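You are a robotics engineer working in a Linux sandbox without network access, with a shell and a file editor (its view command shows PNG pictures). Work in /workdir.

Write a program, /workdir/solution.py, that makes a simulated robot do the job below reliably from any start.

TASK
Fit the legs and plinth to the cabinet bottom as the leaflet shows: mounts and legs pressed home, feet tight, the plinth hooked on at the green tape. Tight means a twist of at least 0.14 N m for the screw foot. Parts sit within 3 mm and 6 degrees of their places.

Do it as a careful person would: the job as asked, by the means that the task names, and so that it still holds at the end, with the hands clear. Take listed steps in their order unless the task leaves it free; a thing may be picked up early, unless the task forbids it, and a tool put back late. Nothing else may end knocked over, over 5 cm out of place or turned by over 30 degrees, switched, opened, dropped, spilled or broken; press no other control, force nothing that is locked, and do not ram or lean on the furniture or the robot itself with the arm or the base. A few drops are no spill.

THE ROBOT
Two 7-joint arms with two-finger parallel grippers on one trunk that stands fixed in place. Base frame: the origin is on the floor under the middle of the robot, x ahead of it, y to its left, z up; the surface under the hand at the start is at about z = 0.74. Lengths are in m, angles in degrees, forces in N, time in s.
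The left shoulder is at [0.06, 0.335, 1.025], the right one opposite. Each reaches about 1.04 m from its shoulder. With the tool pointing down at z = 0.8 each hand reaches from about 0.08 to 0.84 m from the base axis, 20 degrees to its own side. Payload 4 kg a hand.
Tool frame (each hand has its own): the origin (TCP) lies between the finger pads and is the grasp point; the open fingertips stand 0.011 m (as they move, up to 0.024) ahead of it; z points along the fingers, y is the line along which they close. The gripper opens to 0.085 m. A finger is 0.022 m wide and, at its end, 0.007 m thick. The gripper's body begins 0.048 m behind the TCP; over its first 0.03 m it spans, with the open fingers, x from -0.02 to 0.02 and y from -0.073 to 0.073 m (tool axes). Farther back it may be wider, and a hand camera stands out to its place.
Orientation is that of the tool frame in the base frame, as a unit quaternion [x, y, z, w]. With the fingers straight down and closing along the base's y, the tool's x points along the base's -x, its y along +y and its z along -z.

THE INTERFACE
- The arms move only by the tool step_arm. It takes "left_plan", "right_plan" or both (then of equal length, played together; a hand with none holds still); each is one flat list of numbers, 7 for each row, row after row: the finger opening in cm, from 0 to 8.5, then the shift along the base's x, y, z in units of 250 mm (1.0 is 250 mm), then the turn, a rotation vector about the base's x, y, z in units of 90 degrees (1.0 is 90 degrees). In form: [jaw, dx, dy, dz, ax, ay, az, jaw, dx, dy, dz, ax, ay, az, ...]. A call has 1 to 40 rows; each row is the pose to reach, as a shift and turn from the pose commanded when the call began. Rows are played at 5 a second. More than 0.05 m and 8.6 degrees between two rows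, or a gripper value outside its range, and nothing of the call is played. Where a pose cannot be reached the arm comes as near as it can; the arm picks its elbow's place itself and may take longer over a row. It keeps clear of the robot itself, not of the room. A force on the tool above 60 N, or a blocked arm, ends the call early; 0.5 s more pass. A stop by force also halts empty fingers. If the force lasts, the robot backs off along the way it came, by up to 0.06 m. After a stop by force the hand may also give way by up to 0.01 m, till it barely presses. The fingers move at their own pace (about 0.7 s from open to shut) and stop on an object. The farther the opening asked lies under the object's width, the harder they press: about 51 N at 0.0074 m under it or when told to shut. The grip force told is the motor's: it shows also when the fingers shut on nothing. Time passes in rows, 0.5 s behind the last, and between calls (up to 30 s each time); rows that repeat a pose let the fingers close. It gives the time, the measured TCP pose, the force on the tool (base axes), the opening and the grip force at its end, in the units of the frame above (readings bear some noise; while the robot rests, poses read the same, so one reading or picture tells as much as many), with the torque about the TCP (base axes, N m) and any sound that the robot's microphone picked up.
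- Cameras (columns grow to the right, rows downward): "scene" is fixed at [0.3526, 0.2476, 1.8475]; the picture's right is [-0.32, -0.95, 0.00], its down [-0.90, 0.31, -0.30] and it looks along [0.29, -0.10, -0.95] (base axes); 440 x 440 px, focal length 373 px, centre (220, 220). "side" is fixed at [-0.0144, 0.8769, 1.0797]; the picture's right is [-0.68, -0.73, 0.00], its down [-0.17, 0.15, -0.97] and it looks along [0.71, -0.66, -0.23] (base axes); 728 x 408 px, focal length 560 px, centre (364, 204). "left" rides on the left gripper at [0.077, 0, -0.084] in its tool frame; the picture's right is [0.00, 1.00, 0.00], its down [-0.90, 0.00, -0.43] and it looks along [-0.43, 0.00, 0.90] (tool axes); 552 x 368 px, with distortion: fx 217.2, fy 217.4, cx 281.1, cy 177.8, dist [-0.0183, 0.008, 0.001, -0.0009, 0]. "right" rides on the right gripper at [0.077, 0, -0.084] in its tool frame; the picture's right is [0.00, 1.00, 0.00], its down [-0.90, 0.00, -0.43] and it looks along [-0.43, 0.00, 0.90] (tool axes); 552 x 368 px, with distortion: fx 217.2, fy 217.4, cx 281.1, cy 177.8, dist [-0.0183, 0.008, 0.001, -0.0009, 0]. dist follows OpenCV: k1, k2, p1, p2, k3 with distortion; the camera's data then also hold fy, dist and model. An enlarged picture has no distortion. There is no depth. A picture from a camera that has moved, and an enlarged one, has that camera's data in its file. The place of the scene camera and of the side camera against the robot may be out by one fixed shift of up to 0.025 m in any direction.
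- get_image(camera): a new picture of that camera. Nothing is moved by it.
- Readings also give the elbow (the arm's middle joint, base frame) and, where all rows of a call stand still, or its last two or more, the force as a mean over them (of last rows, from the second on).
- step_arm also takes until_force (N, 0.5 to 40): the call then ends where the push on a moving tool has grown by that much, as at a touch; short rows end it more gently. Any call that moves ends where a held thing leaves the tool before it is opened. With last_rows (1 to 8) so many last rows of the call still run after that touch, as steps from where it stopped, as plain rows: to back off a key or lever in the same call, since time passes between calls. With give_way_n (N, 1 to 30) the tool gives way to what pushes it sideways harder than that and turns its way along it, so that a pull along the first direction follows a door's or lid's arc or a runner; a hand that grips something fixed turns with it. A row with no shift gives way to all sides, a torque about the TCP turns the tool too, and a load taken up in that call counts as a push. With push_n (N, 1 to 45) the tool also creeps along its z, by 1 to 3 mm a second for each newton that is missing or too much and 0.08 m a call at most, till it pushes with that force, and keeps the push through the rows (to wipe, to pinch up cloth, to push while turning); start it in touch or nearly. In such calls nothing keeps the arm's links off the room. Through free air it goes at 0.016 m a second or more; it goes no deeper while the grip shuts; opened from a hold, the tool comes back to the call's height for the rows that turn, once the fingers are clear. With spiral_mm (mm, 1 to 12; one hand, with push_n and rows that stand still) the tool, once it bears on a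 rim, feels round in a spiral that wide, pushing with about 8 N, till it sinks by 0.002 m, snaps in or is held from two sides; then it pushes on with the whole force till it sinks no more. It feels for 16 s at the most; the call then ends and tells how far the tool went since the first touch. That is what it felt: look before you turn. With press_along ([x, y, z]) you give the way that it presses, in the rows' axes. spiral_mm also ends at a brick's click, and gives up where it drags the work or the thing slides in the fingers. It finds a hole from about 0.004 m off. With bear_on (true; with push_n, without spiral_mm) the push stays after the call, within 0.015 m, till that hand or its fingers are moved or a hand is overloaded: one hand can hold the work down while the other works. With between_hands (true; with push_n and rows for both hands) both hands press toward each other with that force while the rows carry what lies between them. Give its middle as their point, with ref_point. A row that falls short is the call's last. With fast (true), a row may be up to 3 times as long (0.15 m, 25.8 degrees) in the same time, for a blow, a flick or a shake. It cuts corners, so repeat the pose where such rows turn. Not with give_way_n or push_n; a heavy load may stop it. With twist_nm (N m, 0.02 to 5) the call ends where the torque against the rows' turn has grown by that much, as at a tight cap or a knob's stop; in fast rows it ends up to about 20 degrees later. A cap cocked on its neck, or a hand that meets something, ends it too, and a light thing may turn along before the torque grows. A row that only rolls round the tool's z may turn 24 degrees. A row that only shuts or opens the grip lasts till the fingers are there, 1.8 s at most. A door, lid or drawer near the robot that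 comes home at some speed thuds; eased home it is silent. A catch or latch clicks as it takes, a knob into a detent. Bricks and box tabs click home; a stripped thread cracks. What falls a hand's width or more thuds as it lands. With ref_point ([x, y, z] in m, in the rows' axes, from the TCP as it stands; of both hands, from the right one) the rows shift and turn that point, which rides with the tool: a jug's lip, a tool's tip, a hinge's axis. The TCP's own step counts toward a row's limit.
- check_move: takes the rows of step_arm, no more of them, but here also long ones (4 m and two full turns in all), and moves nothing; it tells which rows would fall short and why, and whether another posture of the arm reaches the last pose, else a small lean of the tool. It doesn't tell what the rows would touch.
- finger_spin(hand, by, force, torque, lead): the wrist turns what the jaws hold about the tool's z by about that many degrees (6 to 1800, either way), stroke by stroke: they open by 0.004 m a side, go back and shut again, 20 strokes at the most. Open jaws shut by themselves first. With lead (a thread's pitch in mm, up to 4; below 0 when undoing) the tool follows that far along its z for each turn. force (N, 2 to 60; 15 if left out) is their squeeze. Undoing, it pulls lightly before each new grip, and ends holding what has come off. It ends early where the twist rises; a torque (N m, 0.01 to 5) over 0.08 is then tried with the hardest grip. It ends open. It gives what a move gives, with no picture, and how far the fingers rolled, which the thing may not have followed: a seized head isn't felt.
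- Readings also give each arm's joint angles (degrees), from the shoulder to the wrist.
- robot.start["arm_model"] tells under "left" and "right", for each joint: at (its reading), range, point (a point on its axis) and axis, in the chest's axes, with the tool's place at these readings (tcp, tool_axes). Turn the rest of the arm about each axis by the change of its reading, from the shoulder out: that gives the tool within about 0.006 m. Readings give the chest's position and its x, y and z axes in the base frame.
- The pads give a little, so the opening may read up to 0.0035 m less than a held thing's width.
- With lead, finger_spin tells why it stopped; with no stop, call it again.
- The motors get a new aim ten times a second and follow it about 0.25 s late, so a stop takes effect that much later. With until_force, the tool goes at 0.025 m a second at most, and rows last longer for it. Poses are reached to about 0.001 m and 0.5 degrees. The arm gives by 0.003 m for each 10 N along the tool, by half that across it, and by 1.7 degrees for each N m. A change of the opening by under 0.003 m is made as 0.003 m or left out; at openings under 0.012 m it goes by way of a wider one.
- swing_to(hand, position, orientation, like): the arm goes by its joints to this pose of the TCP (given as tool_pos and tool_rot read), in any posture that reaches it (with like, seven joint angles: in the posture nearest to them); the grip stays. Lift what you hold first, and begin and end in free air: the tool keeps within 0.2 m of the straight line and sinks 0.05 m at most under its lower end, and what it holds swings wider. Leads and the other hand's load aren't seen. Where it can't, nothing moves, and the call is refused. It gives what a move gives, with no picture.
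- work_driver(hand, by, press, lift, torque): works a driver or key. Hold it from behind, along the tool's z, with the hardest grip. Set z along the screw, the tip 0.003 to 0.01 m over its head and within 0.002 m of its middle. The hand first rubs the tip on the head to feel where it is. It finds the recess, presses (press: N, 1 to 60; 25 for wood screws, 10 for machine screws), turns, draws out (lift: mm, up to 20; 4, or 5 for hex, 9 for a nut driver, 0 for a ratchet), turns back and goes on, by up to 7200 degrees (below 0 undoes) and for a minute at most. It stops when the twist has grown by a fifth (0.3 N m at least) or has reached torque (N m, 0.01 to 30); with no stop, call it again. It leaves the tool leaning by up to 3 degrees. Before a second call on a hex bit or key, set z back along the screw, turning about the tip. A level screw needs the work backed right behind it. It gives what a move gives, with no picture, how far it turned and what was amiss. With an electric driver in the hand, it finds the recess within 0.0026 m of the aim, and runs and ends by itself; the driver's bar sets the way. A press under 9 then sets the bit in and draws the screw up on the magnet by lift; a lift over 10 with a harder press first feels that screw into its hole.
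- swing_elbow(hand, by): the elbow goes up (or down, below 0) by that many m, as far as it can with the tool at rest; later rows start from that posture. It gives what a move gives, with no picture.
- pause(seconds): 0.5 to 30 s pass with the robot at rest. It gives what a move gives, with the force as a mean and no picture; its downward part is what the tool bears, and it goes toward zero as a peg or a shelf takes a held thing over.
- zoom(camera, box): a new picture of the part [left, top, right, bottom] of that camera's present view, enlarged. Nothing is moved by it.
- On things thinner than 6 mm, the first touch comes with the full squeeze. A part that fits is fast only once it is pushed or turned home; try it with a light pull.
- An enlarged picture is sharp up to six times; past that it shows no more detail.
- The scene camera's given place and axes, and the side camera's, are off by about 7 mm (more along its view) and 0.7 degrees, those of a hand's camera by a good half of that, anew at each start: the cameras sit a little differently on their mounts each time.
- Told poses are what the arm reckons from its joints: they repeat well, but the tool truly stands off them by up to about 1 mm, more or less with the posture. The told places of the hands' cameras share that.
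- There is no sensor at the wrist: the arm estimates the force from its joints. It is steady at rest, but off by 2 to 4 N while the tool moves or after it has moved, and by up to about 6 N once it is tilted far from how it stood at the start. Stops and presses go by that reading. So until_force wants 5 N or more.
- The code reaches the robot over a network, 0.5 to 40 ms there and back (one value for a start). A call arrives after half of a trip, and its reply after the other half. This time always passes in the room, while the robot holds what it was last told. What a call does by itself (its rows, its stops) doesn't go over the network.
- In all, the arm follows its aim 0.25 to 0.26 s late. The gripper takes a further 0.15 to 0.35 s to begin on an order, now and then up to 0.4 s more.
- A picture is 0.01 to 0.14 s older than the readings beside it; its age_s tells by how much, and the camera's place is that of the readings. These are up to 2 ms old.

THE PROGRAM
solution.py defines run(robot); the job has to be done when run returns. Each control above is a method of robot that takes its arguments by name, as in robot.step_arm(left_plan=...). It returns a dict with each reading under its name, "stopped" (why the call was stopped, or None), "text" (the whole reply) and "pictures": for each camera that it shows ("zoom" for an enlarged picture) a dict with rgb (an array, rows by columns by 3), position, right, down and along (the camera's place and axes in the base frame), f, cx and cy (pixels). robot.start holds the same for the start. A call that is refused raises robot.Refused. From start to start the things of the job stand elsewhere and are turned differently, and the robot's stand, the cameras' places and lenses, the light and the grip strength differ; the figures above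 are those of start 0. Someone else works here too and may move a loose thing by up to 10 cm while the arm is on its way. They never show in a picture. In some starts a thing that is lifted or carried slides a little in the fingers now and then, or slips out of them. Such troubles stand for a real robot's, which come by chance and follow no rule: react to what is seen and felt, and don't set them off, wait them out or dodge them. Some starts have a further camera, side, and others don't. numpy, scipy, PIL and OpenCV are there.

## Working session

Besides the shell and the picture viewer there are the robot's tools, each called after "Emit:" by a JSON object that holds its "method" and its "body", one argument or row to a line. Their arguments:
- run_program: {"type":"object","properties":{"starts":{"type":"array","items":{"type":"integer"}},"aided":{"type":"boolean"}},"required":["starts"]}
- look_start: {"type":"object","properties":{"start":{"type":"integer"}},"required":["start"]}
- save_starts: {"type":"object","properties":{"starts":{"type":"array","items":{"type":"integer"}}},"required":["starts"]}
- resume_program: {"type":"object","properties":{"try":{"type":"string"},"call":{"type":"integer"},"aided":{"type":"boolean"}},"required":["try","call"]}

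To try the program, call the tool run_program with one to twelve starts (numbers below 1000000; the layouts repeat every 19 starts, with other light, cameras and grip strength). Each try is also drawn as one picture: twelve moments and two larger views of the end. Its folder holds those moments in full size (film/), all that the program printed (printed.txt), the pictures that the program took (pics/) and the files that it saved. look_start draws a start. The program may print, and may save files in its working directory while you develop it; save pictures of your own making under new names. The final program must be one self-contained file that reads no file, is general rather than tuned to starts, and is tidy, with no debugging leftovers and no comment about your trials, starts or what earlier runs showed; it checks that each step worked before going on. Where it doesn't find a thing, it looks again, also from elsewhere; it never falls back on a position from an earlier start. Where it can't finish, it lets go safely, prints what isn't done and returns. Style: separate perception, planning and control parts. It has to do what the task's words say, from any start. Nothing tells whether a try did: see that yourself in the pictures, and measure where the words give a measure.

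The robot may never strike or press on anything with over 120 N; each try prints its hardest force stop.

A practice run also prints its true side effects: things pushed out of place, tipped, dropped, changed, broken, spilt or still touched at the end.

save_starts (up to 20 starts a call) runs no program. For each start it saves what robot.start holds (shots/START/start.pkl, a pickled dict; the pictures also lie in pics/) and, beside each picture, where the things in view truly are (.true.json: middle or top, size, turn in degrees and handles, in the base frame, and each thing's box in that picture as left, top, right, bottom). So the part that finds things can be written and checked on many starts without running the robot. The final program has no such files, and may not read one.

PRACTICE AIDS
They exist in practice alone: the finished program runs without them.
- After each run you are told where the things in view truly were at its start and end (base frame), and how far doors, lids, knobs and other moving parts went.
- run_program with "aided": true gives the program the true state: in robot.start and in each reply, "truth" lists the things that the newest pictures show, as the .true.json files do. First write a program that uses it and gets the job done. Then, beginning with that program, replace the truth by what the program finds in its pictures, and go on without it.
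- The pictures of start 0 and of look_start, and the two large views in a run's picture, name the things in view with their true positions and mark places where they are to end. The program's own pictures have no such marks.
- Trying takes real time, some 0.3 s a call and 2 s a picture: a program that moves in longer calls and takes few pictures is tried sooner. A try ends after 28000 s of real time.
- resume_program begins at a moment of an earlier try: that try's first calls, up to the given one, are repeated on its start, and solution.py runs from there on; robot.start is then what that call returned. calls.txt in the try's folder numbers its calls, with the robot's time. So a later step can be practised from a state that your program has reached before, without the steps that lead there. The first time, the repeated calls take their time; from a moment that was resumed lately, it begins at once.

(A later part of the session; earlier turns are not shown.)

View /workdir/view/a.jpg

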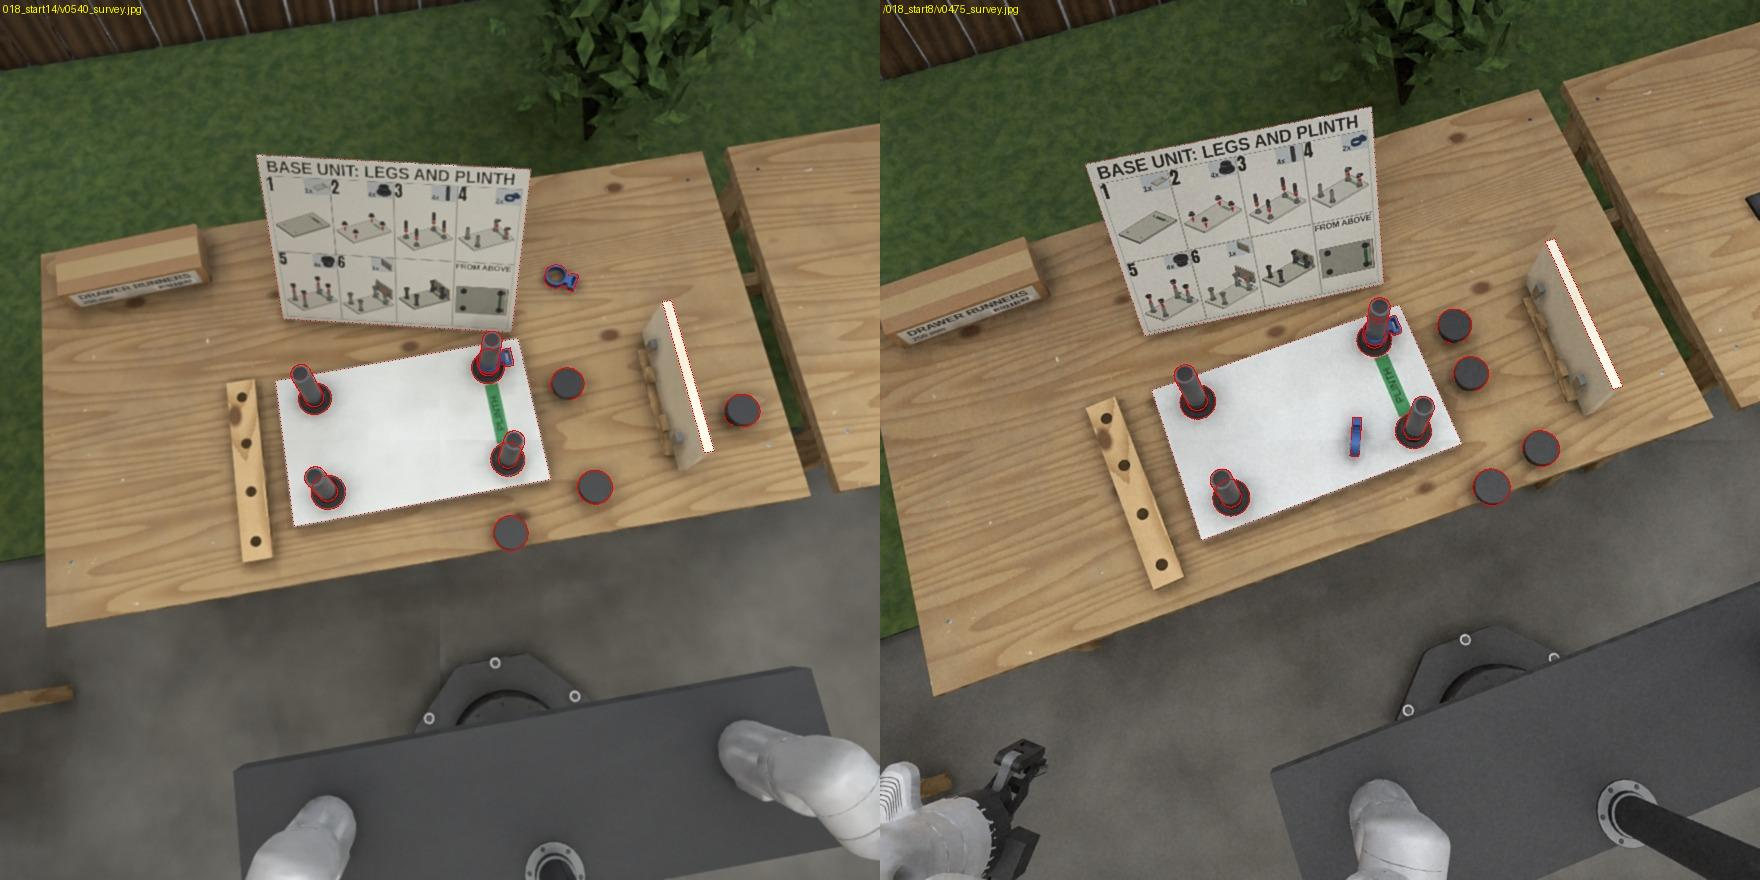

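```bash
cd /workdir && wc -l src/*.py && cat src/00_head.py src/10_geometry.py src/15_parts.py
```

```text
    25 src/00_head.py
    93 src/10_geometry.py
   192 src/15_parts.py
   154 src/20_camera.py
   134 src/25_outline.py
   314 src/30_finding.py
   115 src/35_bench.py
   108 src/40_kinematics.py
   317 src/45_planner.py
   216 src/60_control.py
   413 src/70_job.py
  2081 total
"""Fit mounts, legs, clips, feet and the plinth to the cabinet bottom, in the leaflet's order.

Layout of this file:
    geometry     poses (4 x 4 matrices, base frame) and the shapes of parts and gripper
    perception   pictures -> camera calibration, panel, poses of loose and held parts
    planning     reach, clearance, choice of grasps, regrasps and paths
    control      one hand's moves, presses and turns
    job          the leaflet's steps, each checked before the next

Lengths are in metres, forces in newtons, angles in degrees unless a name says otherwise.
"""
import contextlib
import functools
import itertools
from dataclasses import dataclass

import cv2
import numpy as np
from scipy.ndimage import gaussian_filter1d
from scipy.optimize import least_squares
from scipy.spatial.transform import Rotation


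class Trouble(Exception):
    """A step did not work out; the job may look again and retry it."""
# ======================================================================================
# Geometry
# ======================================================================================

X, Y, UP = np.eye(3)


def unit(v):
    v = np.asarray(v, float)
    return v / np.maximum(np.linalg.norm(v, axis=-1, keepdims=True), 1e-12)


def turn(axis, degrees):
    """Rotation matrix about an axis; an array of angles gives a stack of them."""
    return Rotation.from_rotvec(np.radians(degrees)[..., None] * unit(axis)).as_matrix()


def frame(position=(0, 0, 0), rotation=np.eye(3)):
    position, rotation = np.asarray(position, float), np.asarray(rotation, float)
    pose = np.zeros(np.broadcast_shapes(position.shape[:-1], rotation.shape[:-2]) + (4, 4))
    pose[..., :3, :3], pose[..., :3, 3], pose[..., 3, 3] = rotation, position, 1
    return pose


def inverse(pose):
    back = np.swapaxes(pose[..., :3, :3], -1, -2)
    return frame(-(back @ pose[..., :3, 3:])[..., 0], back)


def apply(pose, points):
    """Points (n x 3) carried by a pose, or by each pose of a stack."""
    points = np.asarray(points, float)
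    if points.ndim == 1:
        return pose[..., :3, :3] @ points + pose[..., :3, 3]
    return points @ np.swapaxes(pose[..., :3, :3], -1, -2) + pose[..., None, :3, 3]


def shifted(pose, shift):
    return frame(pose[..., :3, 3] + shift, pose[..., :3, :3])


def turned(pose, rotation, centre):
    """The pose turned about a point of the base frame."""
    return frame(centre - rotation @ centre, rotation) @ pose


def nudge(vector):
    """Pose from a shift and a rotation vector in radians."""
    return frame(vector[:3], Rotation.from_rotvec(vector[3:]).as_matrix())


def rotation_vector(rotation):
    return Rotation.from_matrix(rotation).as_rotvec(degrees=True)


def angle_between(a, b):
    return np.degrees(np.arccos(np.clip(np.sum(unit(a) * unit(b), axis=-1), -1, 1)))


def offset(a, b):
    """Distance and angle between two poses."""
    return np.linalg.norm(a[:3, 3] - b[:3, 3]), np.linalg.norm(rotation_vector(a[:3, :3] @ b[:3, :3].T))


def alignment(a, b):
    """The least rotation that takes direction a to direction b."""
    return Rotation.align_vectors([b], [a])[0].as_matrix()


def heading(direction):
    return np.degrees(np.arctan2(direction[..., 1], direction[..., 0]))


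def wrapped(degrees):
    return (degrees + 180) % 360 - 180


def blend(start, end, fractions):
    """Poses on the straight way from one pose to another."""
    fractions = np.asarray(fractions, float)[:, None]
    spin = rotation_vector(end[:3, :3] @ start[:3, :3].T)
    rotations = Rotation.from_rotvec(fractions * spin, degrees=True).as_matrix() @ start[:3, :3]
    return frame(start[:3, 3] + fractions * (end[:3, 3] - start[:3, 3]), rotations)


def circle(radius, z, count=48):
    angles = np.linspace(0, 2 * np.pi, count, endpoint=False)
    return np.column_stack([radius * np.cos(angles), radius * np.sin(angles), np.full(count, z)])


def hull_of(points):
    """Indices of the corners of the convex hull of plane points, anticlockwise."""
    return cv2.convexHull(points.astype(np.float32), returnPoints=False)[:, 0]
class Cylinder:
    """An upright cylinder on the z axis, with its rims bevelled."""

    def __init__(self, radius, bottom, top, bevel=0.0):
        self.radius, self.bottom, self.top = radius, bottom, top
        self.vertices = np.vstack([circle(radius - bevel, bottom), circle(radius, bottom + bevel),
                                   circle(radius, top - bevel), circle(radius - bevel, top)])
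        levels = np.linspace(bottom, top, int((top - bottom) / 0.015) + 2)
        self.skin = np.vstack([circle(radius, z, 12) for z in levels])

    def distance(self, points):
        side = np.hypot(points[..., 0], points[..., 1]) - self.radius
        end = np.maximum(self.bottom - points[..., 2], points[..., 2] - self.top)
        return np.hypot(np.maximum(side, 0), np.maximum(end, 0)) + np.minimum(np.maximum(side, end), 0)


class Box:
    """A box along the axes, from one corner to the opposite one."""

    def __init__(self, low, high, spacing=0.02):
        self.low, self.high = np.minimum(low, high), np.maximum(low, high)
        self.vertices = np.array(list(itertools.product(*zip(self.low, self.high))))
        ticks = [np.linspace(a, b, int((b - a) / spacing) + 2) for a, b in zip(self.low, self.high)]
        grid = np.array(list(itertools.product(*ticks)))
        self.skin = grid[self.distance(grid) > -1e-9]

    def distance(self, points):
        beyond = np.maximum(self.low - points, points - self.high)
        return np.linalg.norm(np.maximum(beyond, 0), axis=-1) + np.minimum(beyond.max(axis=-1), 0)


class Block:
    """An upright block over a convex outline of (x, y) corners."""

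    def __init__(self, corners, bottom, top):
        self.corners, self.top = corners[hull_of(corners)], top
        self.normals = unit((np.roll(self.corners, -1, axis=0) - self.corners)[:, ::-1] * [1, -1])
        self.vertices = np.array([[x, y, z] for x, y in self.corners for z in (bottom, top)])

    def distance(self, points):
        side = (points[..., :2] @ self.normals.T - np.sum(self.corners * self.normals, axis=1)).max(axis=-1)
        return np.maximum(side, points[..., 2] - self.top)


@dataclass(frozen=True)
class Hold:
    """Where a part can be pinched: on a line parallel to its z axis, between two heights."""
    width: float
    heights: tuple
    stations: tuple
    spins: tuple = (0,)
    centre: float = 0.0


class Kind:
    """A kind of part. Its own z axis points up once it is fitted.

    rests are the rotations in which it can lie, those in which it is laid out first;
    symmetries are the rotations about its middle that leave it as it is.
    """

    def __init__(self, name, count, solids, holds, rests, laid_out, symmetries, pieces=None):
        self.name, self.count, self.solids, self.holds = name, count, solids, holds
        self.rests, self.laid_out = rests, rests[:laid_out]
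        self.pieces = pieces or [solid.vertices for solid in solids]
        self.vertices = np.vstack([solid.vertices for solid in solids])
        self.skin = np.vstack([solid.skin for solid in solids])
        self.middle = UP * (self.vertices[:, 2].min() + self.vertices[:, 2].max()) / 2
        self.symmetries = turned(np.eye(4), symmetries, self.middle)
        self.round = len(symmetries) > 2

    def distance(self, points):
        return np.min([solid.distance(points) for solid in self.solids], axis=0)

    def resting(self, rotation, spot):
        """The pose in which it lies so turned with its middle over a spot on a level surface."""
        middle, lowest = rotation @ self.middle, (self.vertices @ rotation[2]).min()
        return frame(spot - [middle[0], middle[1], lowest], rotation)


@dataclass(eq=False)
class Part:
    kind: Kind
    pose: np.ndarray
    support: float = 1.0
    studied: bool = False

    @property
    def middle(self):
        return apply(self.pose, self.kind.middle)

    @property
    def vertices(self):
        return apply(self.pose, self.kind.vertices)


@dataclass
class Load:
    """A part in the fingers: its pose in the tool frame, its width there and where it was taken from."""
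    kind: Kind
    grasp: np.ndarray
    width: float
    origin: np.ndarray


def tilts(*degrees):
    return [turn(Y, angle) for angle in degrees]


SPINS = turn(UP, np.arange(0, 360, 15))
MOUNT = Kind("mount", 4, [Cylinder(0.0075, -0.012, 0.001, 0.0015), Cylinder(0.029, 0, 0.005, 0.001),
                          Cylinder(0.0205, 0.004, 0.0275, 0.0007)],
             [Hold(0.041, (0.005, 0.0275), (0.012, 0.018))], tilts(0, 28, 110, 180), 2, SPINS)
LEG = Kind("leg", 4, [Cylinder(0.016, 0, 0.12, 0.0011)],
           [Hold(0.032, (0, 0.12), (0.06, 0.08, 0.095))], tilts(90, 0), 2, SPINS)
FOOT = Kind("foot", 4, [Cylinder(0.0205, 0, 0.022, 0.0007), Cylinder(0.0282, 0.021, 0.0327, 0.0007)],
            [Hold(0.0564, (0.021, 0.033), (0.027,))], tilts(0, 70, 90, 180), 1, SPINS)
CLIP = Kind("clip", 2, [Cylinder(0.0204, 0, 0.0137), Box([0.018, -0.008, 0], [0.028, 0.008, 0.0137]),
                        Box([0.0265, -0.0139, 0], [0.04, 0.0139, 0.0137])],
            [Hold(0.0408, (0, 0.014), (0.005, 0.009), (-15, 0, 15)), Hold(0.0604, (0, 0.014), (0.005, 0.009), (90,), 0.0098)],
            [np.eye(3), turn(Y, 9.6) @ turn(X, 90)], 1, turn(X, np.array([0, 180])))
BOARD = Box([-0.13, -0.008, 0], [0.13, 0.008, 0.125])
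HOOKS = [Box([x - 0.008, 0.008, 0.025], [x + 0.008, 0.018, 0.058]) for x in (-0.085, 0.085)]
PLINTH = Kind("plinth", 1, [BOARD, *HOOKS], [Hold(0.016, (0, 0.125), (0.105,), (0, 180))], [np.eye(3)], 1,
              np.eye(3)[None], pieces=[BOARD.vertices[BOARD.vertices[:, 2] > 0]])
KINDS = (MOUNT, LEG, CLIP, FOOT, PLINTH)

TABLE_HEIGHT = 0.74
WORK_AREA = Block(np.array([[0.3, -0.62], [1.15, -0.62], [1.15, 0.98], [0.3, 0.98]]), 0, TABLE_HEIGHT)
PANEL = Box([-0.132, -0.22, -0.018], [0.132, 0.22, 0])
TABLE = Box([-2, -2, -0.1], [2, 2, -0.018], spacing=4)
PANEL_TOP = PANEL.vertices[PANEL.vertices[:, 2] == 0]
HOLES = np.array([[-0.085, -0.155, 0], [0.085, -0.155, 0], [-0.085, 0.155, 0], [0.085, 0.155, 0]])
HOLE_RADIUS = 0.0077
RACK = Box([-0.162, -0.026, -0.016], [0.162, 0.026, 0])
RACK_PITCH = 0.086
PLINTH_STAND = Box([-0.1, -0.032, -0.006], [0.1, 0.032, 0.012])
LEAFLET, LEAFLET_LEAN = Box([0, -0.215, 0], [0.1, 0.215, 0.305]), 31
LEAFLET_FACE = LEAFLET.vertices[LEAFLET.vertices[:, 0] == 0]
SLOT = np.array([0.03325, 0, 0.0137])
TONGUE_OFFSET = 0.0165
THREAD_LENGTH, THREAD_PITCH, THREAD_TURNS = 0.0195, 0.003, 3

# Where each kind sits over its hole, how far above that it first meets what takes it, and at what height it is surely in.
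SEATS = {MOUNT: frame(), LEG: frame(0.005 * UP), CLIP: frame(0.028 * UP, turn(UP, -90)), FOOT: frame(0.105 * UP),
         PLINTH: frame([-HOLES[0][0], -SLOT[0] - TONGUE_OFFSET, 0])}
ENTRY = {MOUNT: 0.012, LEG: 0.023, CLIP: 0.097, FOOT: 0.02, PLINTH: 0.017}
ENTERED = {MOUNT: 0.007, LEG: 0.0125, CLIP: 0.003, FOOT: 0.012, PLINTH: 0.005}


def fingertip(opening):
    """How far the fingertips stand ahead of the TCP at this opening."""
    return np.sqrt(0.0572 ** 2 - (opening / 2 - 0.006) ** 2) - 0.0329


def prism(section, half_width):
    """Corners of a (y, z) section drawn out along x."""
    return np.array([[x, y, z] for x in (-half_width, half_width) for y, z in section])


def pad_pieces(opening):
    """The two finger pads with their rounded tips, in the tool frame."""
    tip, arc = fingertip(opening), np.linspace(0, np.pi / 2, 6)
    edge = [(0.006 + 0.0049 * np.cos(a), tip - 0.0049 * (1 - np.sin(a))) for a in arc] + [(0.0109, tip - 0.0375)]
    pad = np.array([[side * x, opening / 2 + y, z] for x, z in edge for side in (-1, 1) for y in (0.0001, 0.0066)])
    return [pad, pad * [1, -1, 1]]


def linkage_pieces(opening):
    """What carries the pads: their backs, the links and the palm, in the tool frame."""
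    y, z = opening / 2, fingertip(opening)
    crank_y, crank_z = 0.062 + 0.11 * opening, -0.058 - 0.3 * opening
    back = prism([(y + 0.006, z - 0.006), (y + 0.014, z - 0.009), (y + 0.014, z - 0.04), (y + 0.006, z - 0.04)], 0.008)
    knuckle = prism([(y, z - 0.037), (y + 0.014, z - 0.036), (y + 0.032, z - 0.045), (y + 0.032, z - 0.056),
                     (y, z - 0.05)], 0.015)
    links = prism([(y - 0.001, z - 0.048), (y + 0.032, z - 0.054), (crank_y, crank_z), (crank_y, crank_z - 0.014),
                   (0.04, -0.1), (0.006, -0.088)], 0.02)
    palm = prism([(-0.02, -0.048), (0.02, -0.048), (0.04, -0.085), (0.04, -0.1), (-0.04, -0.1), (-0.04, -0.085)], 0.02)
    return [piece * [1, side, 1] for piece in (back, knuckle, links) for side in (-1, 1)] + [palm]


def hand_spheres(opening):
    """Spheres (x, y, z, radius in the tool frame) that fill the gripper, its camera and the wrist."""
    y, z = opening / 2, fingertip(opening)
    half = [[x, y + 0.004, z - back, 0.005] for x in (-0.006, 0.006) for back in (0.005, 0.018, 0.031)]
    half += [[0, y + 0.008, z - back, 0.007] for back in (0.013, 0.03)]
    half += [[x, across, depth, 0.006] for x in (-0.014, 0.014) for across, depth in ((0.012, -0.054), (y + 0.005, z - 0.054))]
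    half += [[0, y + 0.017, z - 0.051, 0.016], [0, 0.044 + 0.11 * opening, -0.066 - 0.3 * opening, 0.021],
             [0, 0.015, -0.07, 0.022], [0.055, 0.025, -0.158, 0.03]]
    middle = [[-0.042, 0, -0.097, 0.021], [0.082, 0, -0.098, 0.023], [0.055, 0, -0.115, 0.018], [0, 0, -0.1, 0.041]]
    middle += [[0, 0, depth, 0.048] for depth in (-0.14, -0.19, -0.25, -0.31)]
    return np.vstack([half, np.array(half) * [1, -1, 1, 1], middle])
```

```bash
cd /workdir && cat src/45_planner.py
```

```text
DOWN = turn(Y, 180)
JAW_PLAYS = (0.016, 0.008)
STANDOFF = 0.07
GREATEST_LEAN = 76
REGRASP_COST = 1.5
STROKE_STEP = 7.5


def leaning(azimuth, lean, roll=0):
    """Tool rotation that leans off straight down toward an azimuth; with no roll the camera is on top."""
    return turn(UP, azimuth) @ turn(Y, -lean) @ turn(UP, 180 + roll) @ DOWN


def backed(tool, distance):
    return tool @ frame(-distance * UP)


def clearance(tools, spheres, solids):
    """For each tool pose, the least gap (at most 0.05) between spheres riding on it and the solids."""
    least = np.full(len(tools), 0.05)
    if not len(tools):
        return least
    centres, radii = apply(tools, spheres[:, :3]), spheres[:, 3]
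    low, high = centres.min(axis=0) - radii[:, None] - 0.05, centres.max(axis=0) + radii[:, None] + 0.05
    for solid, pose in solids:
        corners = apply(pose, solid.vertices)
        near = np.all((high > corners.min(axis=0)) & (low < corners.max(axis=0)), axis=1)
        if near.any():
            gaps = solid.distance((centres[:, near] - pose[:3, 3]) @ pose[:3, :3]) - radii[near]
            least = np.minimum(least, gaps.min(axis=1))
    return least


def skin_spheres(kind, pose=np.eye(4)):
    return np.column_stack([apply(pose, kind.skin), np.zeros(len(kind.skin))])


@functools.lru_cache(maxsize=None)
def grasps(kind):
    """The ways to pinch a part: tool poses in its frame, its width in each, and how poor each hold is."""
    found = []
    for hold in kind.holds:
        tip, spheres = fingertip(hold.width), hand_spheres(hold.width + min(JAW_PLAYS))
        links = [[x, side * (hold.width / 2 - 0.002), tip - 0.047] for x in (-0.02, -0.01, 0, 0.01, 0.02) for side in (-1, 1)]
        line = np.array([[hold.centre, 0, z] for z in np.arange(hold.heights[0] + 0.0005, hold.heights[1], 0.001)])
        bites = (0.004, 0.008, 0.0115, 0.018) + ((0.0015,) if kind is LEG else ())
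        for spin, pitch, station, bite in itertools.product(hold.spins, range(-180, 180, 15), hold.stations, bites):
            rotation = turn(UP, spin) @ turn(Y, pitch) @ DOWN
            tool = frame([hold.centre, 0, station] - (tip - bite) * rotation[:, 2], rotation)
            x, _, z = apply(inverse(tool), line).T
            contact = 0.001 * np.sum(ramp(np.minimum(0.011 - abs(x), np.minimum(tip - z, z - tip + 0.0375)), 0, 0.006))
            eye = apply(tool, CAMERA_IN_TOOL[:3, 3])
            clear = (kind.distance(apply(tool, spheres[:, :3])) - spheres[:, 3]).min() > 0.0025
            if contact > 0.004 and clear and kind.distance(apply(tool, links)).min() > 0:
                cost = 1.5 * max(1 - contact / min(0.025, np.ptp(hold.heights)), 0) + 0.003 * abs(wrapped(2 * spin) % 180)
                if kind is LEG:
                    cost += 3 * abs(station - kind.middle[2]) + 1.5 * ramp(np.linalg.norm(eye[:2]), 0.07, 0.03)
                found.append((tool, hold.width, cost + 2 * (bite < 0.002)))
    return tuple(np.array(column) for column in zip(*found))


def jaw_play(bench, tools, width):
    """For each pose, how much wider than a part the fingers can open over the table and panel; 0 if not at all."""
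    play = np.zeros(len(tools))
    for amount in sorted(JAW_PLAYS):
        spheres = np.vstack([hand_spheres(width + amount), hand_spheres(width)[:2]])
        play[clearance(tools, spheres, bench.surfaces()) > 0.1 * amount] = amount
    return play


def crowding(bench, tools, width, without):
    """Cost of the hand standing at each pose and of leaving it backward; infinite where it would touch."""
    lean = angle_between(tools[:, :3, 2], -UP)
    able = np.nonzero(lean < GREATEST_LEAN)[0]
    play = jaw_play(bench, tools[able], width)
    able, play = able[play > 0], play[play > 0]
    spheres, things = hand_spheres(width + max(JAW_PLAYS)), bench.things(without)
    gaps = np.min([clearance(backed(tools[able], back), spheres, things) for back in (0, 0.025, 0.05)], axis=0)
    cost = np.full(len(tools), np.inf)
    cost[able] = np.where(gaps > 0.001, 2 * ramp(gaps, 0.014, 0) ** 2 + 0.7 * (play < max(JAW_PLAYS)), np.inf)
    return cost + 0.4 * (lean / 45) ** 2 + 1.5 * ramp(lean, 50, 75)


def reaching(arm, tools, rise, cost):
    """The given costs plus the arm's strain at each pose, above it and behind it."""
    able = np.nonzero(np.isfinite(cost))[0]
    total = np.full(len(tools), np.inf)
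    if len(able):
        ways = (tools[able], shifted(tools[able], rise * UP), backed(tools[able], STANDOFF))
        total[able] = cost[able] + np.max([arm.strain(poses) for poses in ways], axis=0)
    return total


def grasp_table(bench, arms, part, pose, rise=0.06, fine=False):
    """For each arm and grasp of a part at a pose: the least cost, and the tool pose that has it."""
    own, widths, poorness = grasps(part.kind)
    spins = frame(rotation=turn(UP, np.arange(0, 360, 5))) if fine and part.kind.round else part.kind.symmetries
    tools = pose @ spins @ own[:, None]
    cost = np.empty(tools.shape[:2])
    for width in np.unique(widths):
        chosen = tools[widths == width]
        cost[widths == width] = crowding(bench, chosen.reshape(-1, 4, 4), width, part).reshape(chosen.shape[:2])
    costs = np.array([reaching(arm, tools.reshape(-1, 4, 4), rise, cost.ravel()).reshape(cost.shape) for arm in arms])
    return costs.min(axis=2) + poorness / 2, tools[np.arange(len(own)), costs.argmin(axis=2)]


def staging_poses(bench, part):
    """Free places on the panel where a part can be put down, to be taken up anew."""
    kind, poses = part.kind, []
    for (x, y), rest in itertools.product(((-0.07, 0), (0, -0.06), (0, 0.06)), kind.rests):
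        if rest[2, 2] < 0.99 and kind is not LEG and part.pose[2, 2] > -0.3:
            continue
        for yaw in [0] if kind.round and abs(rest[2, 2]) > 0.99 else range(0, 360, 45):
            pose = kind.resting(turn(UP, yaw) @ rest, apply(bench.panel, [x, y, 0]))
            if clearance(pose[None], skin_spheres(kind), bench.things(part))[0] > 0.015:
                poses.append(pose)
    return poses if kind is not PLINTH else []


@dataclass
class Move:
    """One hand takes a part at the tool pose pick and brings it to the pose destination."""
    cost: float
    arm: int
    pick: np.ndarray
    width: float
    destination: np.ndarray
    final: bool


def rank_parts(bench, arms, kind, goal):
    """The loose parts of a kind, those that are easiest to bring to the goal first."""
    def effort(part):
        start = grasp_table(bench, arms, part, part.pose)[0]
        end = grasp_table(bench, arms, part, goal, ENTRY[kind] + 0.03)[0]
        return bench.doubted(part), min((start + end).min(), start.min() + 3 * REGRASP_COST)

    return sorted((part for part in bench.loose if part.kind is kind), key=effort)


def plan_move(bench, arms, part, goal, direct=False):
    """The next move that brings a part toward its goal, by way of up to two places where it is taken anew."""
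    start, picks = grasp_table(bench, arms, part, part.pose, fine=True)
    end = grasp_table(bench, arms, part, goal, 0 if direct else ENTRY[part.kind] + 0.03)[0]
    routes = [(start + end, goal)]
    stages = [] if direct or (start + end).min() < 2 * REGRASP_COST else staging_poses(bench, part)
    if stages:
        tables = np.array([grasp_table(bench, arms, part, stage)[0] for stage in stages])
        onward = (tables + end).min(axis=(1, 2))
        between = (tables[:, None] + tables).min(axis=(2, 3))
        onward = np.minimum(onward, (between + REGRASP_COST + onward).min(axis=1))
        routes += [(start + table + REGRASP_COST + rest, stage) for table, rest, stage in zip(tables, onward, stages)]
    costs, destination = min(routes, key=lambda route: route[0].min())
    arm, grasp = np.unravel_index(costs.argmin(), costs.shape)
    if not np.isfinite(costs.min()):
        raise Trouble(f"there is no way to take the {part.kind.name} to its place")
    return Move(costs.min(), arm, picks[arm, grasp], grasps(part.kind)[1][grasp], destination, destination is goal)


def plan_release(bench, arm, load, goal, rise):
    """(cost, tool pose) with which the hand best brings its load to the goal."""
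    tools = goal @ load.kind.symmetries @ inverse(load.grasp)
    costs = reaching(arm, tools, rise, crowding(bench, tools, load.width, None))
    return costs.min(), tools[costs.argmin()]


def camera_on(point, rotations, distance, upward):
    """Tool poses that show a point from a distance, above the picture's middle by the slope upward."""
    cameras = rotations @ CAMERA_IN_TOOL[:3, :3]
    return frame(point - distance * cameras @ unit([0, -upward, 1]), cameras) @ inverse(CAMERA_IN_TOOL)


def plan_looks(bench, arms, point, distance, across=UP * 0):
    """(arm, tool pose) for looks at a point from clearly different sides, the best first.

    Rays are kept steep and, if a direction across is given, square to it.
    """
    rotations = np.array([leaning(azimuth, lean, roll) for azimuth in range(-120, 121, 20)
                          for lean in (0, 15, 30, 45, 60) for roll in (0, 90, 180, 270)])
    tools = camera_on(point, rotations, distance, 0.15)
    rays = unit(point - apply(tools, CAMERA_IN_TOOL[:3, 3]))
    cost = (angle_between(rays, -UP) / 50) ** 2 + 5 * (rays @ across) ** 2
    cost[clearance(tools, hand_spheres(0.085), bench.things() + bench.surfaces()) < 0.025] = np.inf
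    costs = np.array([reaching(arm, tools, 0.02, cost) + 0.5 * abs(point[1] - arm.shoulder[1]) for arm in arms])
    while np.isfinite(costs.min()):
        arm, index = np.unravel_index(costs.argmin(), costs.shape)
        yield arm, tools[index]
        costs[:, angle_between(rays, rays[index]) < 20] = np.inf


def plan_calibration(bench, arm):
    """Tool poses that show the panel's holes from several sides, and poses that show the fingertips against it."""
    target = apply(bench.panel, [-0.05, 0.09 * arm.outward - 0.03, 0])
    azimuth = heading(target - arm.shoulder)
    rotations = np.array([leaning(azimuth, lean, roll * arm.outward) for lean, roll in ((20, 180), (10, -90), (10, 0), (10, 90))])
    far = camera_on(target, rotations, 0.34, 0.25)
    far[:, 2, 3] = np.maximum(far[:, 2, 3], bench.panel[2, 3] + 0.19)
    rotations = np.array([leaning(azimuth * share, lean, roll) for share in (0, 1) for lean in (0, 15, 30) for roll in (0, 180)])
    near = camera_on(apply(bench.panel, [-0.02, 0.06 * arm.outward, 0]), rotations, 0.24, -0.24)
    return far[np.isfinite(arm.strain(far))], near[np.argsort(arm.strain(near))[:3]]


def search_spots(bench, eye):
    """Spots on the table to look at for parts, first those that the plinth hides from an eye."""
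    spots = []
    for plinth in (part for part in bench.loose if part.kind is PLINTH):
        away = -np.sign(apply(inverse(plinth.pose), eye)[1])
        spots += list(apply(plinth.pose, [[x, 0.07 * away, 0] for x in (0.06, -0.06)]))
    grid = [[x, y, PANEL.low[2]] for y in (-0.33, -0.55, 0, 0.33, 0.55) for x in (-0.12, 0.12)]
    return spots + list(apply(bench.panel, grid))


def plan_hover(bench, arm, load, tool, target, hole):
    """A pose near above the tool pose from which the camera sees the target points past the fingers and the load."""
    entry = ENTRY[load.kind]
    tools = shifted(tool, [[x, y, entry + z] for x, y, _ in [(0, 0, 0), *circle(0.03, 0, 8), *circle(0.055, 0, 8)]
                           for z in (0.03, 0.055)])
    eye, marks = CAMERA_IN_TOOL[:3, 3], apply(inverse(tools), target)
    rays = eye + np.linspace(0.15, 0.95, 40)[:, None, None, None] * (marks - eye)
    fingers = hand_spheres(load.width)
    fingers = fingers[fingers[:, 0] < 0.03]
    gaps = np.minimum((np.linalg.norm(rays[..., None, :] - fingers[:, :3], axis=-1) - fingers[:, 3]).min(axis=-1),
                      load.kind.distance(apply(inverse(load.grasp), rays)))
    for solid, pose in bench.things(but_hole=hole):
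        gaps = np.minimum(gaps, solid.distance(apply(inverse(pose) @ tools, rays)))
    local = apply(inverse(CAMERA_IN_TOOL), marks)
    shown = (gaps.min(axis=0) > 0.003) & np.all(abs(local[..., :2]) < local[..., 2:] * [1.1, 0.72], axis=-1)
    cost = 6 * (1 - shown.mean(axis=1)) + 5 * np.linalg.norm(tools[:, :3, 3] - tool[:3, 3], axis=1)
    spheres = np.vstack([hand_spheres(load.width), skin_spheres(load.kind, load.grasp)])
    cost += 4 * ramp(clearance(tools, spheres, bench.things() + bench.surfaces()), 0.02, 0.005) ** 2
    return tools[(cost + np.minimum(arm.strain(tools), 20)).argmin()]


def plan_press(bench, arms, hole, top, opening):
    """(arm, tool pose) in which the fingertips rest on a point from above."""
    rotations = np.array([leaning(azimuth, lean, roll) for azimuth in range(-60, 61, 20)
                          for lean in (0, 10, 20, 30, 40) for roll in (0, 180)])
    corners = -0.006 * np.clip(10 * rotations[:, 2:, 0], -1, 1) * rotations[:, :, 0]
    tools = backed(frame(top + 0.005 * UP - corners, rotations), fingertip(opening) - 0.005)
    gaps = clearance(tools, hand_spheres(opening), bench.things(but_hole=hole))
    cost = np.where(gaps > 0.005, (angle_between(tools[:, :3, 2], -UP) / 30) ** 2, np.inf)
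    costs = np.array([reaching(arm, tools, 0.04, cost) for arm in arms])
    if not np.isfinite(costs.min()):
        raise Trouble("the part cannot be reached to press it home")
    arm, index = np.unravel_index(costs.argmin(), costs.shape)
    return arm, tools[index]


def plan_strokes(bench, arms, hole):
    """(arm, tool poses) of clockwise strokes about the upright through the disc of a foot, the best first."""
    plans, centre = [], apply(bench.part_at(FOOT, hole).pose, FOOT.holds[0].stations[0] * UP)
    for (index, arm), lean in itertools.product(enumerate(arms), (0, 12, 24, 36)):
        rotations = np.array([leaning(heading(centre - arm.shoulder) + angle, lean) for angle in np.arange(90, -91, -STROKE_STEP)])
        tools = backed(frame(centre, rotations), 0.008)
        gaps = clearance(tools, hand_spheres(0.075), bench.things(but_hole=hole))
        costs = reaching(arm, tools, 0.03, np.where(gaps > 0.005, 0.4 * (lean / 45) ** 2, np.inf))
        for rows in (16, 12, 8, 5):
            worst = np.lib.stride_tricks.sliding_window_view(costs, rows + 1).max(axis=1)
            plans.append((worst.min() + 16 / rows, index, tools[worst.argmin():worst.argmin() + rows + 1]))
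    return [plan[1:] for plan in sorted(plans, key=lambda plan: plan[0]) if np.isfinite(plan[0])]


def along(waypoints, step, angle=8):
    """Poses along the straight ways between waypoints, no farther apart than a step and an angle."""
    poses = []
    for start, end in zip(waypoints, waypoints[1:]):
        count = np.max(np.divide(offset(start, end), (step, angle)))
        if count > 1e-6 or end is waypoints[-1]:
            poses.extend(blend(start, end, np.linspace(0, 1, int(count) + 2)[1:]))
    return np.array(poses)


def plan_paths(bench, arm, joints, start, end, onward, spheres):
    """Lists of waypoints from one tool pose to another, the lowest first.

    They keep the spheres clear, and the arm can follow them and the onward poses from its present joint angles.
    """
    solids = bench.things() + bench.surfaces()
    ends = np.array([start, end])
    end_gaps = clearance(ends, spheres, solids) - 0.003
    fractions = np.linspace(0, 1, 7)
    courses = [blend(start, end, fractions)]
    for posture in itertools.islice(arm.ranked_postures(end, joints), 1):
        arc = np.array([start, *(arm.chain(joints + share * (posture - joints))[0] for share in fractions[1:-1]), end])
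        arc[:, 2, 3] = courses[0][:, 2, 3]
        courses.insert(0 if offset(start, end)[0] > 0.4 else 1, arc)
    low, failures = min(start[2, 3], end[2, 3]), [0] * len(courses)
    detours = sorted(itertools.product((0, 0.04, 0.08, 0.12, 0.16, 0.22, 0.3), (0, 0.1, 0.2)), key=sum)
    for widest, (rise, pull), (index, course) in itertools.product((0.025, 0.008), detours, enumerate(courses)):
        if failures[index] > 12:
            continue
        middle = shifted(course, np.outer(np.maximum(low + rise - course[:, 2, 3], 0), UP)
                         - np.outer(pull * np.sin(np.pi * fractions), X))
        poses = along([start, *middle, end], 0.015, 5)
        away = poses[:, None, :3, 3] - ends[:, :3, 3]
        margin = np.minimum(widest, (end_gaps + 6 * widest * np.linalg.norm(away[..., :2], axis=2)).min(axis=1))
        if np.all(clearance(poses, spheres, solids) >= margin):
            if arm.follow(joints, [start, *middle, end, *onward]) is None:
                failures[index] += 1
            else:
                yield [*middle, end]


def plan_aloft(arm, pose):
    """Upright tool poses high over the near table edge, where the arm can change its posture, the nearest first."""
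    place = arm.shoulder + turn(UP, np.clip(heading(pose[:3, 3] - arm.shoulder), -40, 40)) @ [0.48, 0, 0.055]
    poses = frame(place, turn(UP, np.array([0, 60, -60, 120, -120])) @ alignment(pose[:3, 2], -UP) @ pose[:3, :3])
    return poses[arm.strain(poses) < 1]


def plan_descents(bench, arm, joints, end, onward, spheres):
    """(pose aloft, joint angles there, waypoints from there) of ways down to a pose, and onward from it."""
    for posture in arm.ranked_postures(end, joints):
        if arm.follow(posture, [end, *onward, end]) is not None:
            for aloft in plan_aloft(arm, end)[:2]:
                for path in itertools.islice(plan_paths(bench, arm, posture, end, aloft, (), spheres), 1):
                    yield aloft, arm.follow(posture, [end, *path]), [*path[-2::-1], end]
```

```bash
cd /workdir && cat src/60_control.py
```

```text
# ======================================================================================
# Control
# ======================================================================================

WIDE_OPEN = 0.085
SQUEEZE = 0.010
COMPLIANCE = np.array([0.00015, 0.00015, 0.0003])
PRESS_HOME = 45
PRESS_LIGHTLY = 10


class Camera:
    """One camera with its calibration; it takes enlarged pictures, which have no distortion."""

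    def __init__(self, robot, name):
        self.robot, self.name, self.first = robot, name, robot.start["pictures"][name]
        self.size = np.array(np.shape(self.first["rgb"])[1::-1], float)
        self.correction, self.balance = np.eye(4), colour_balance(self.first)

    def picture(self, middle, magnification):
        half = self.size / 2 / magnification
        middle = np.clip(middle, half, self.size - half)
        box = np.concatenate([middle - half, middle + half]).tolist()
        picture = self.robot.zoom(camera=self.name, box=box)["pictures"]["zoom"]
        return dict(picture, rgb=balanced(picture["rgb"], self.balance))

    def close_up(self, told, points, margin):
        """A view that shows the points with a margin (metres) round them."""
        local = apply(inverse(told @ self.correction), points)
        depth = np.maximum(local[:, 2:], 0.03)
        low, high = (np.clip(self.first["f"] * (local[:, :2] + side * margin) / depth + [self.first["cx"], self.first["cy"]],
                             0, self.size) for side in (-1, 1))
        low, high = low.min(axis=0), high.max(axis=0)
        picture = self.picture((low + high) / 2, np.clip(np.min(self.size / (high - low + 1)), 1, 6))
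        return View(picture, told, self.correction)

    def overview(self):
        """All that a fixed camera sees, at twice its resolution."""
        tiles = [self.picture(self.size * corner, 2) for corner in itertools.product((0.25, 0.75), repeat=2)]
        return View(stitch([self.picture(self.size / 2, 1), *tiles], 2), camera_pose(self.first), self.correction)


class Hand:
    """One arm with its gripper and camera."""

    def __init__(self, robot, name, readings):
        self.robot, self.name, self.readings = robot, name, readings
        chest = frame(readings["chest position"], np.array(readings["chest axes"]).T)
        self.arm = ArmModel(robot.start["arm_model"][name], chest)
        self.camera = Camera(robot, name)
        self.home = frame([0.25, 0.68 * self.arm.outward, 1.08], leaning(50 * self.arm.outward, 0))
        self.jaw, self.load, self.snapped = WIDE_OPEN, None, False

    def _read(self, key):
        return np.array(self.readings[f"{self.name}_{key}"], float)

    @property
    def pose(self):
        return frame(self._read("tool_pos"), Rotation.from_quat(self._read("tool_rot")).as_matrix())

    @property
    def joints(self):
        return self._read("joint angles")

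    @property
    def width(self):
        return float(self._read("width"))

    def holds(self):
        return self.load is not None and abs(self.width - self.load.width) < SQUEEZE / 2

    @property
    def held(self):
        return Part(self.load.kind, self.pose @ self.load.grasp)

    def spheres(self):
        spheres = hand_spheres(max(self.width, self.jaw))
        return spheres if self.load is None else np.vstack([spheres, skin_spheres(self.load.kind, self.load.grasp)])

    def view(self, points, margin=0.015):
        """A close view of some points, in which the gripper is ruled out."""
        view = self.camera.close_up(self.pose @ CAMERA_IN_TOOL, points, margin)
        view.hide(pad_pieces(self.width) + linkage_pieces(self.width), self.pose, 0.001)
        return view

    def _call(self, tool, **arguments):
        try:
            reply = getattr(self.robot, tool)(**arguments)
        except self.robot.Refused as refusal:
            raise Trouble(f"{tool} was refused: {refusal}") from None
        self.readings.update(reply)
        self.snapped |= "heard: snap" in reply["text"]
        return reply

    def _plan(self, poses):
        """The rows that lead through the poses from where the tool is."""
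        spins = rotation_vector(poses[:, :3, :3] @ self.pose[:3, :3].T)
        for row in range(1, len(spins)):
            spins[row] = min(spins[row], spins[row] - 360 * unit(spins[row]), key=lambda s: np.linalg.norm(s - spins[row - 1]))
        rows = np.column_stack([np.full(len(poses), 100 * self.jaw), (poses[:, :3, 3] - self.pose[:3, 3]) / 0.25, spins / 90])
        return {f"{self.name}_plan": rows.ravel().tolist()}

    def play(self, poses, **options):
        reply = self._call("step_arm", **self._plan(np.asarray(poses)), **options)
        if self.load and not self.holds():
            raise Trouble(f"the {self.load.kind.name} slipped out of the fingers")
        return reply

    def open_to(self, opening):
        self.jaw, self.load, self.snapped = min(opening, WIDE_OPEN), None, False
        self.play([self.pose])

    def grip(self, width):
        """Shut the fingers hard on a thing of this width, and check that they found it."""
        self.open_to(width - SQUEEZE)
        if abs(self.width - width) > 0.004:
            raise Trouble("the fingers did not find the part")

    def move(self, *waypoints, step=0.035):
        """Go through free air on straight ways."""
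        poses = along([self.pose, *waypoints], step)
        for first in range(0, len(poses), 16):
            rows = poses[first:first + 16]
            stopped = self.play(rows)["stopped"]
            if not self.is_at(rows[-1]) and (not stopped or "left the tool" in stopped):
                stopped = self.play(along([self.pose, rows[-1]], step)[:16])["stopped"]
            if stopped or not self.is_at(rows[-1]):
                raise Trouble(f"the {self.name} hand did not arrive: {stopped or 'out of reach'}")

    def is_at(self, pose):
        return np.all(np.less(offset(self.pose, pose), (0.003, 2)))

    def feel(self, pose, force=8, step=0.005):
        """Go straight to a pose unless something is touched; returns how far short of it the tool stands."""
        self.play(along([self.pose, pose], step, 3)[:40], until_force=force)
        return offset(self.pose, pose)[0]

    def close_in(self, pose):
        """Bring the open fingers round a part, gently."""
        self.move(backed(pose, 0.05))
        if self.feel(pose) > 0.002:
            raise Trouble("something is in the fingers' way")

    def seek(self, radius):
        """Feel round in a spiral (radius in mm) until what is held sinks into an opening."""
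        self.play([self.pose] * 5, push_n=PRESS_LIGHTLY, spiral_mm=radius, press_along=[0, 0, -1])

    def press(self):
        """Push firmly straight down, harder still if nothing snaps home, and ease off again."""
        free = self._read("wrist_force")
        self.play([self.pose] * 12, push_n=PRESS_HOME, press_along=[0, 0, -1])
        if not self.snapped:
            self.play([shifted(self.pose, -0.0003 * row * UP) for row in range(1, 9)])
        axes = self.pose[:3, :3]
        give = axes @ (COMPLIANCE * (axes.T @ (self._read("wrist_force") - free)))
        self.play([shifted(self.pose, share * give) for share in (0.5, 1)])

    def twist(self, stroke, torque, left):
        """Turn what is gripped clockwise down its thread, slowly if that ends within the angle left.

        Returns the angle turned, and whether the torque stopped the hand.
        """
        start = self.pose
        poses = stroke[1:] if left > offset(stroke[0], stroke[-1])[1] + 30 else along(stroke, 0.05, 2.6)[:40]
        angles = np.array([offset(pose, stroke[0])[1] for pose in poses])
        poses = shifted(poses, -np.outer(angles / 360 * THREAD_PITCH, UP))[angles < max(left, 0) + 20]
        stopped = self.play(poses, twist_nm=torque)["stopped"]
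        return offset(self.pose, start)[1], bool(stopped)

    def can_follow(self, waypoints):
        poses = along([self.pose, *waypoints], 0.02, 5)
        poses = poses[np.unique(np.linspace(0, len(poses) - 1, 40).round().astype(int))]
        return f"{self.name} hand would fall short" not in self._call("check_move", **self._plan(poses))

    def swing(self, pose, like):
        """Go by the joints to a pose, in the posture nearest to the given joint angles; False if the arm cannot."""
        try:
            reply = self._call("swing_to", hand=self.name, position=pose[:3, 3].tolist(), like=like.tolist(),
                               orientation=Rotation.from_matrix(pose[:3, :3]).as_quat().tolist())
        except Trouble:
            return False
        if reply["stopped"]:
            raise Trouble(f"the {self.name} arm was stopped: {reply['stopped']}")
        return True

    def _glide(self, paths, onward=()):
        """Take the first of some paths from whose end the arm can also go onward; False if there is none."""
        for path in itertools.islice(paths, 3):
            if self.can_follow([*path, *onward]):
                self.move(*path)
                return True
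        return False

    def rise(self, bench):
        """Go aloft, where the arm can swing; False if there is no way."""
        return any(self._glide(plan_paths(bench, self.arm, self.joints, self.pose, aloft, (), self.spheres()))
                   for aloft in plan_aloft(self.arm, self.pose))

    def travel(self, bench, end, onward=()):
        """Go to a pose clear of all that is known, changing the arm's posture aloft if need be."""
        arm, spheres = self.arm, self.spheres()
        if self._glide(plan_paths(bench, arm, self.joints, self.pose, end, onward, spheres), onward):
            return
        descents = list(itertools.islice(plan_descents(bench, arm, self.joints, end, onward, spheres), 3))
        if descents and (self.is_at(self.home) or self.rise(bench)):
            for aloft, posture, path in descents:
                if self.swing(aloft, posture) and self._glide([path], onward):
                    return
        raise Trouble(f"the {self.name} hand finds no way")

    def park(self, bench=None):
        """Get out of the scene camera's view and the other hand's way."""
        if self.is_at(self.home):
            return
        if not ((bench is None or self.rise(bench)) and self.swing(self.home, next(self.arm.ranked_postures(self.home, np.zeros(7))))):
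            raise Trouble(f"the {self.name} hand finds no way aside")
```

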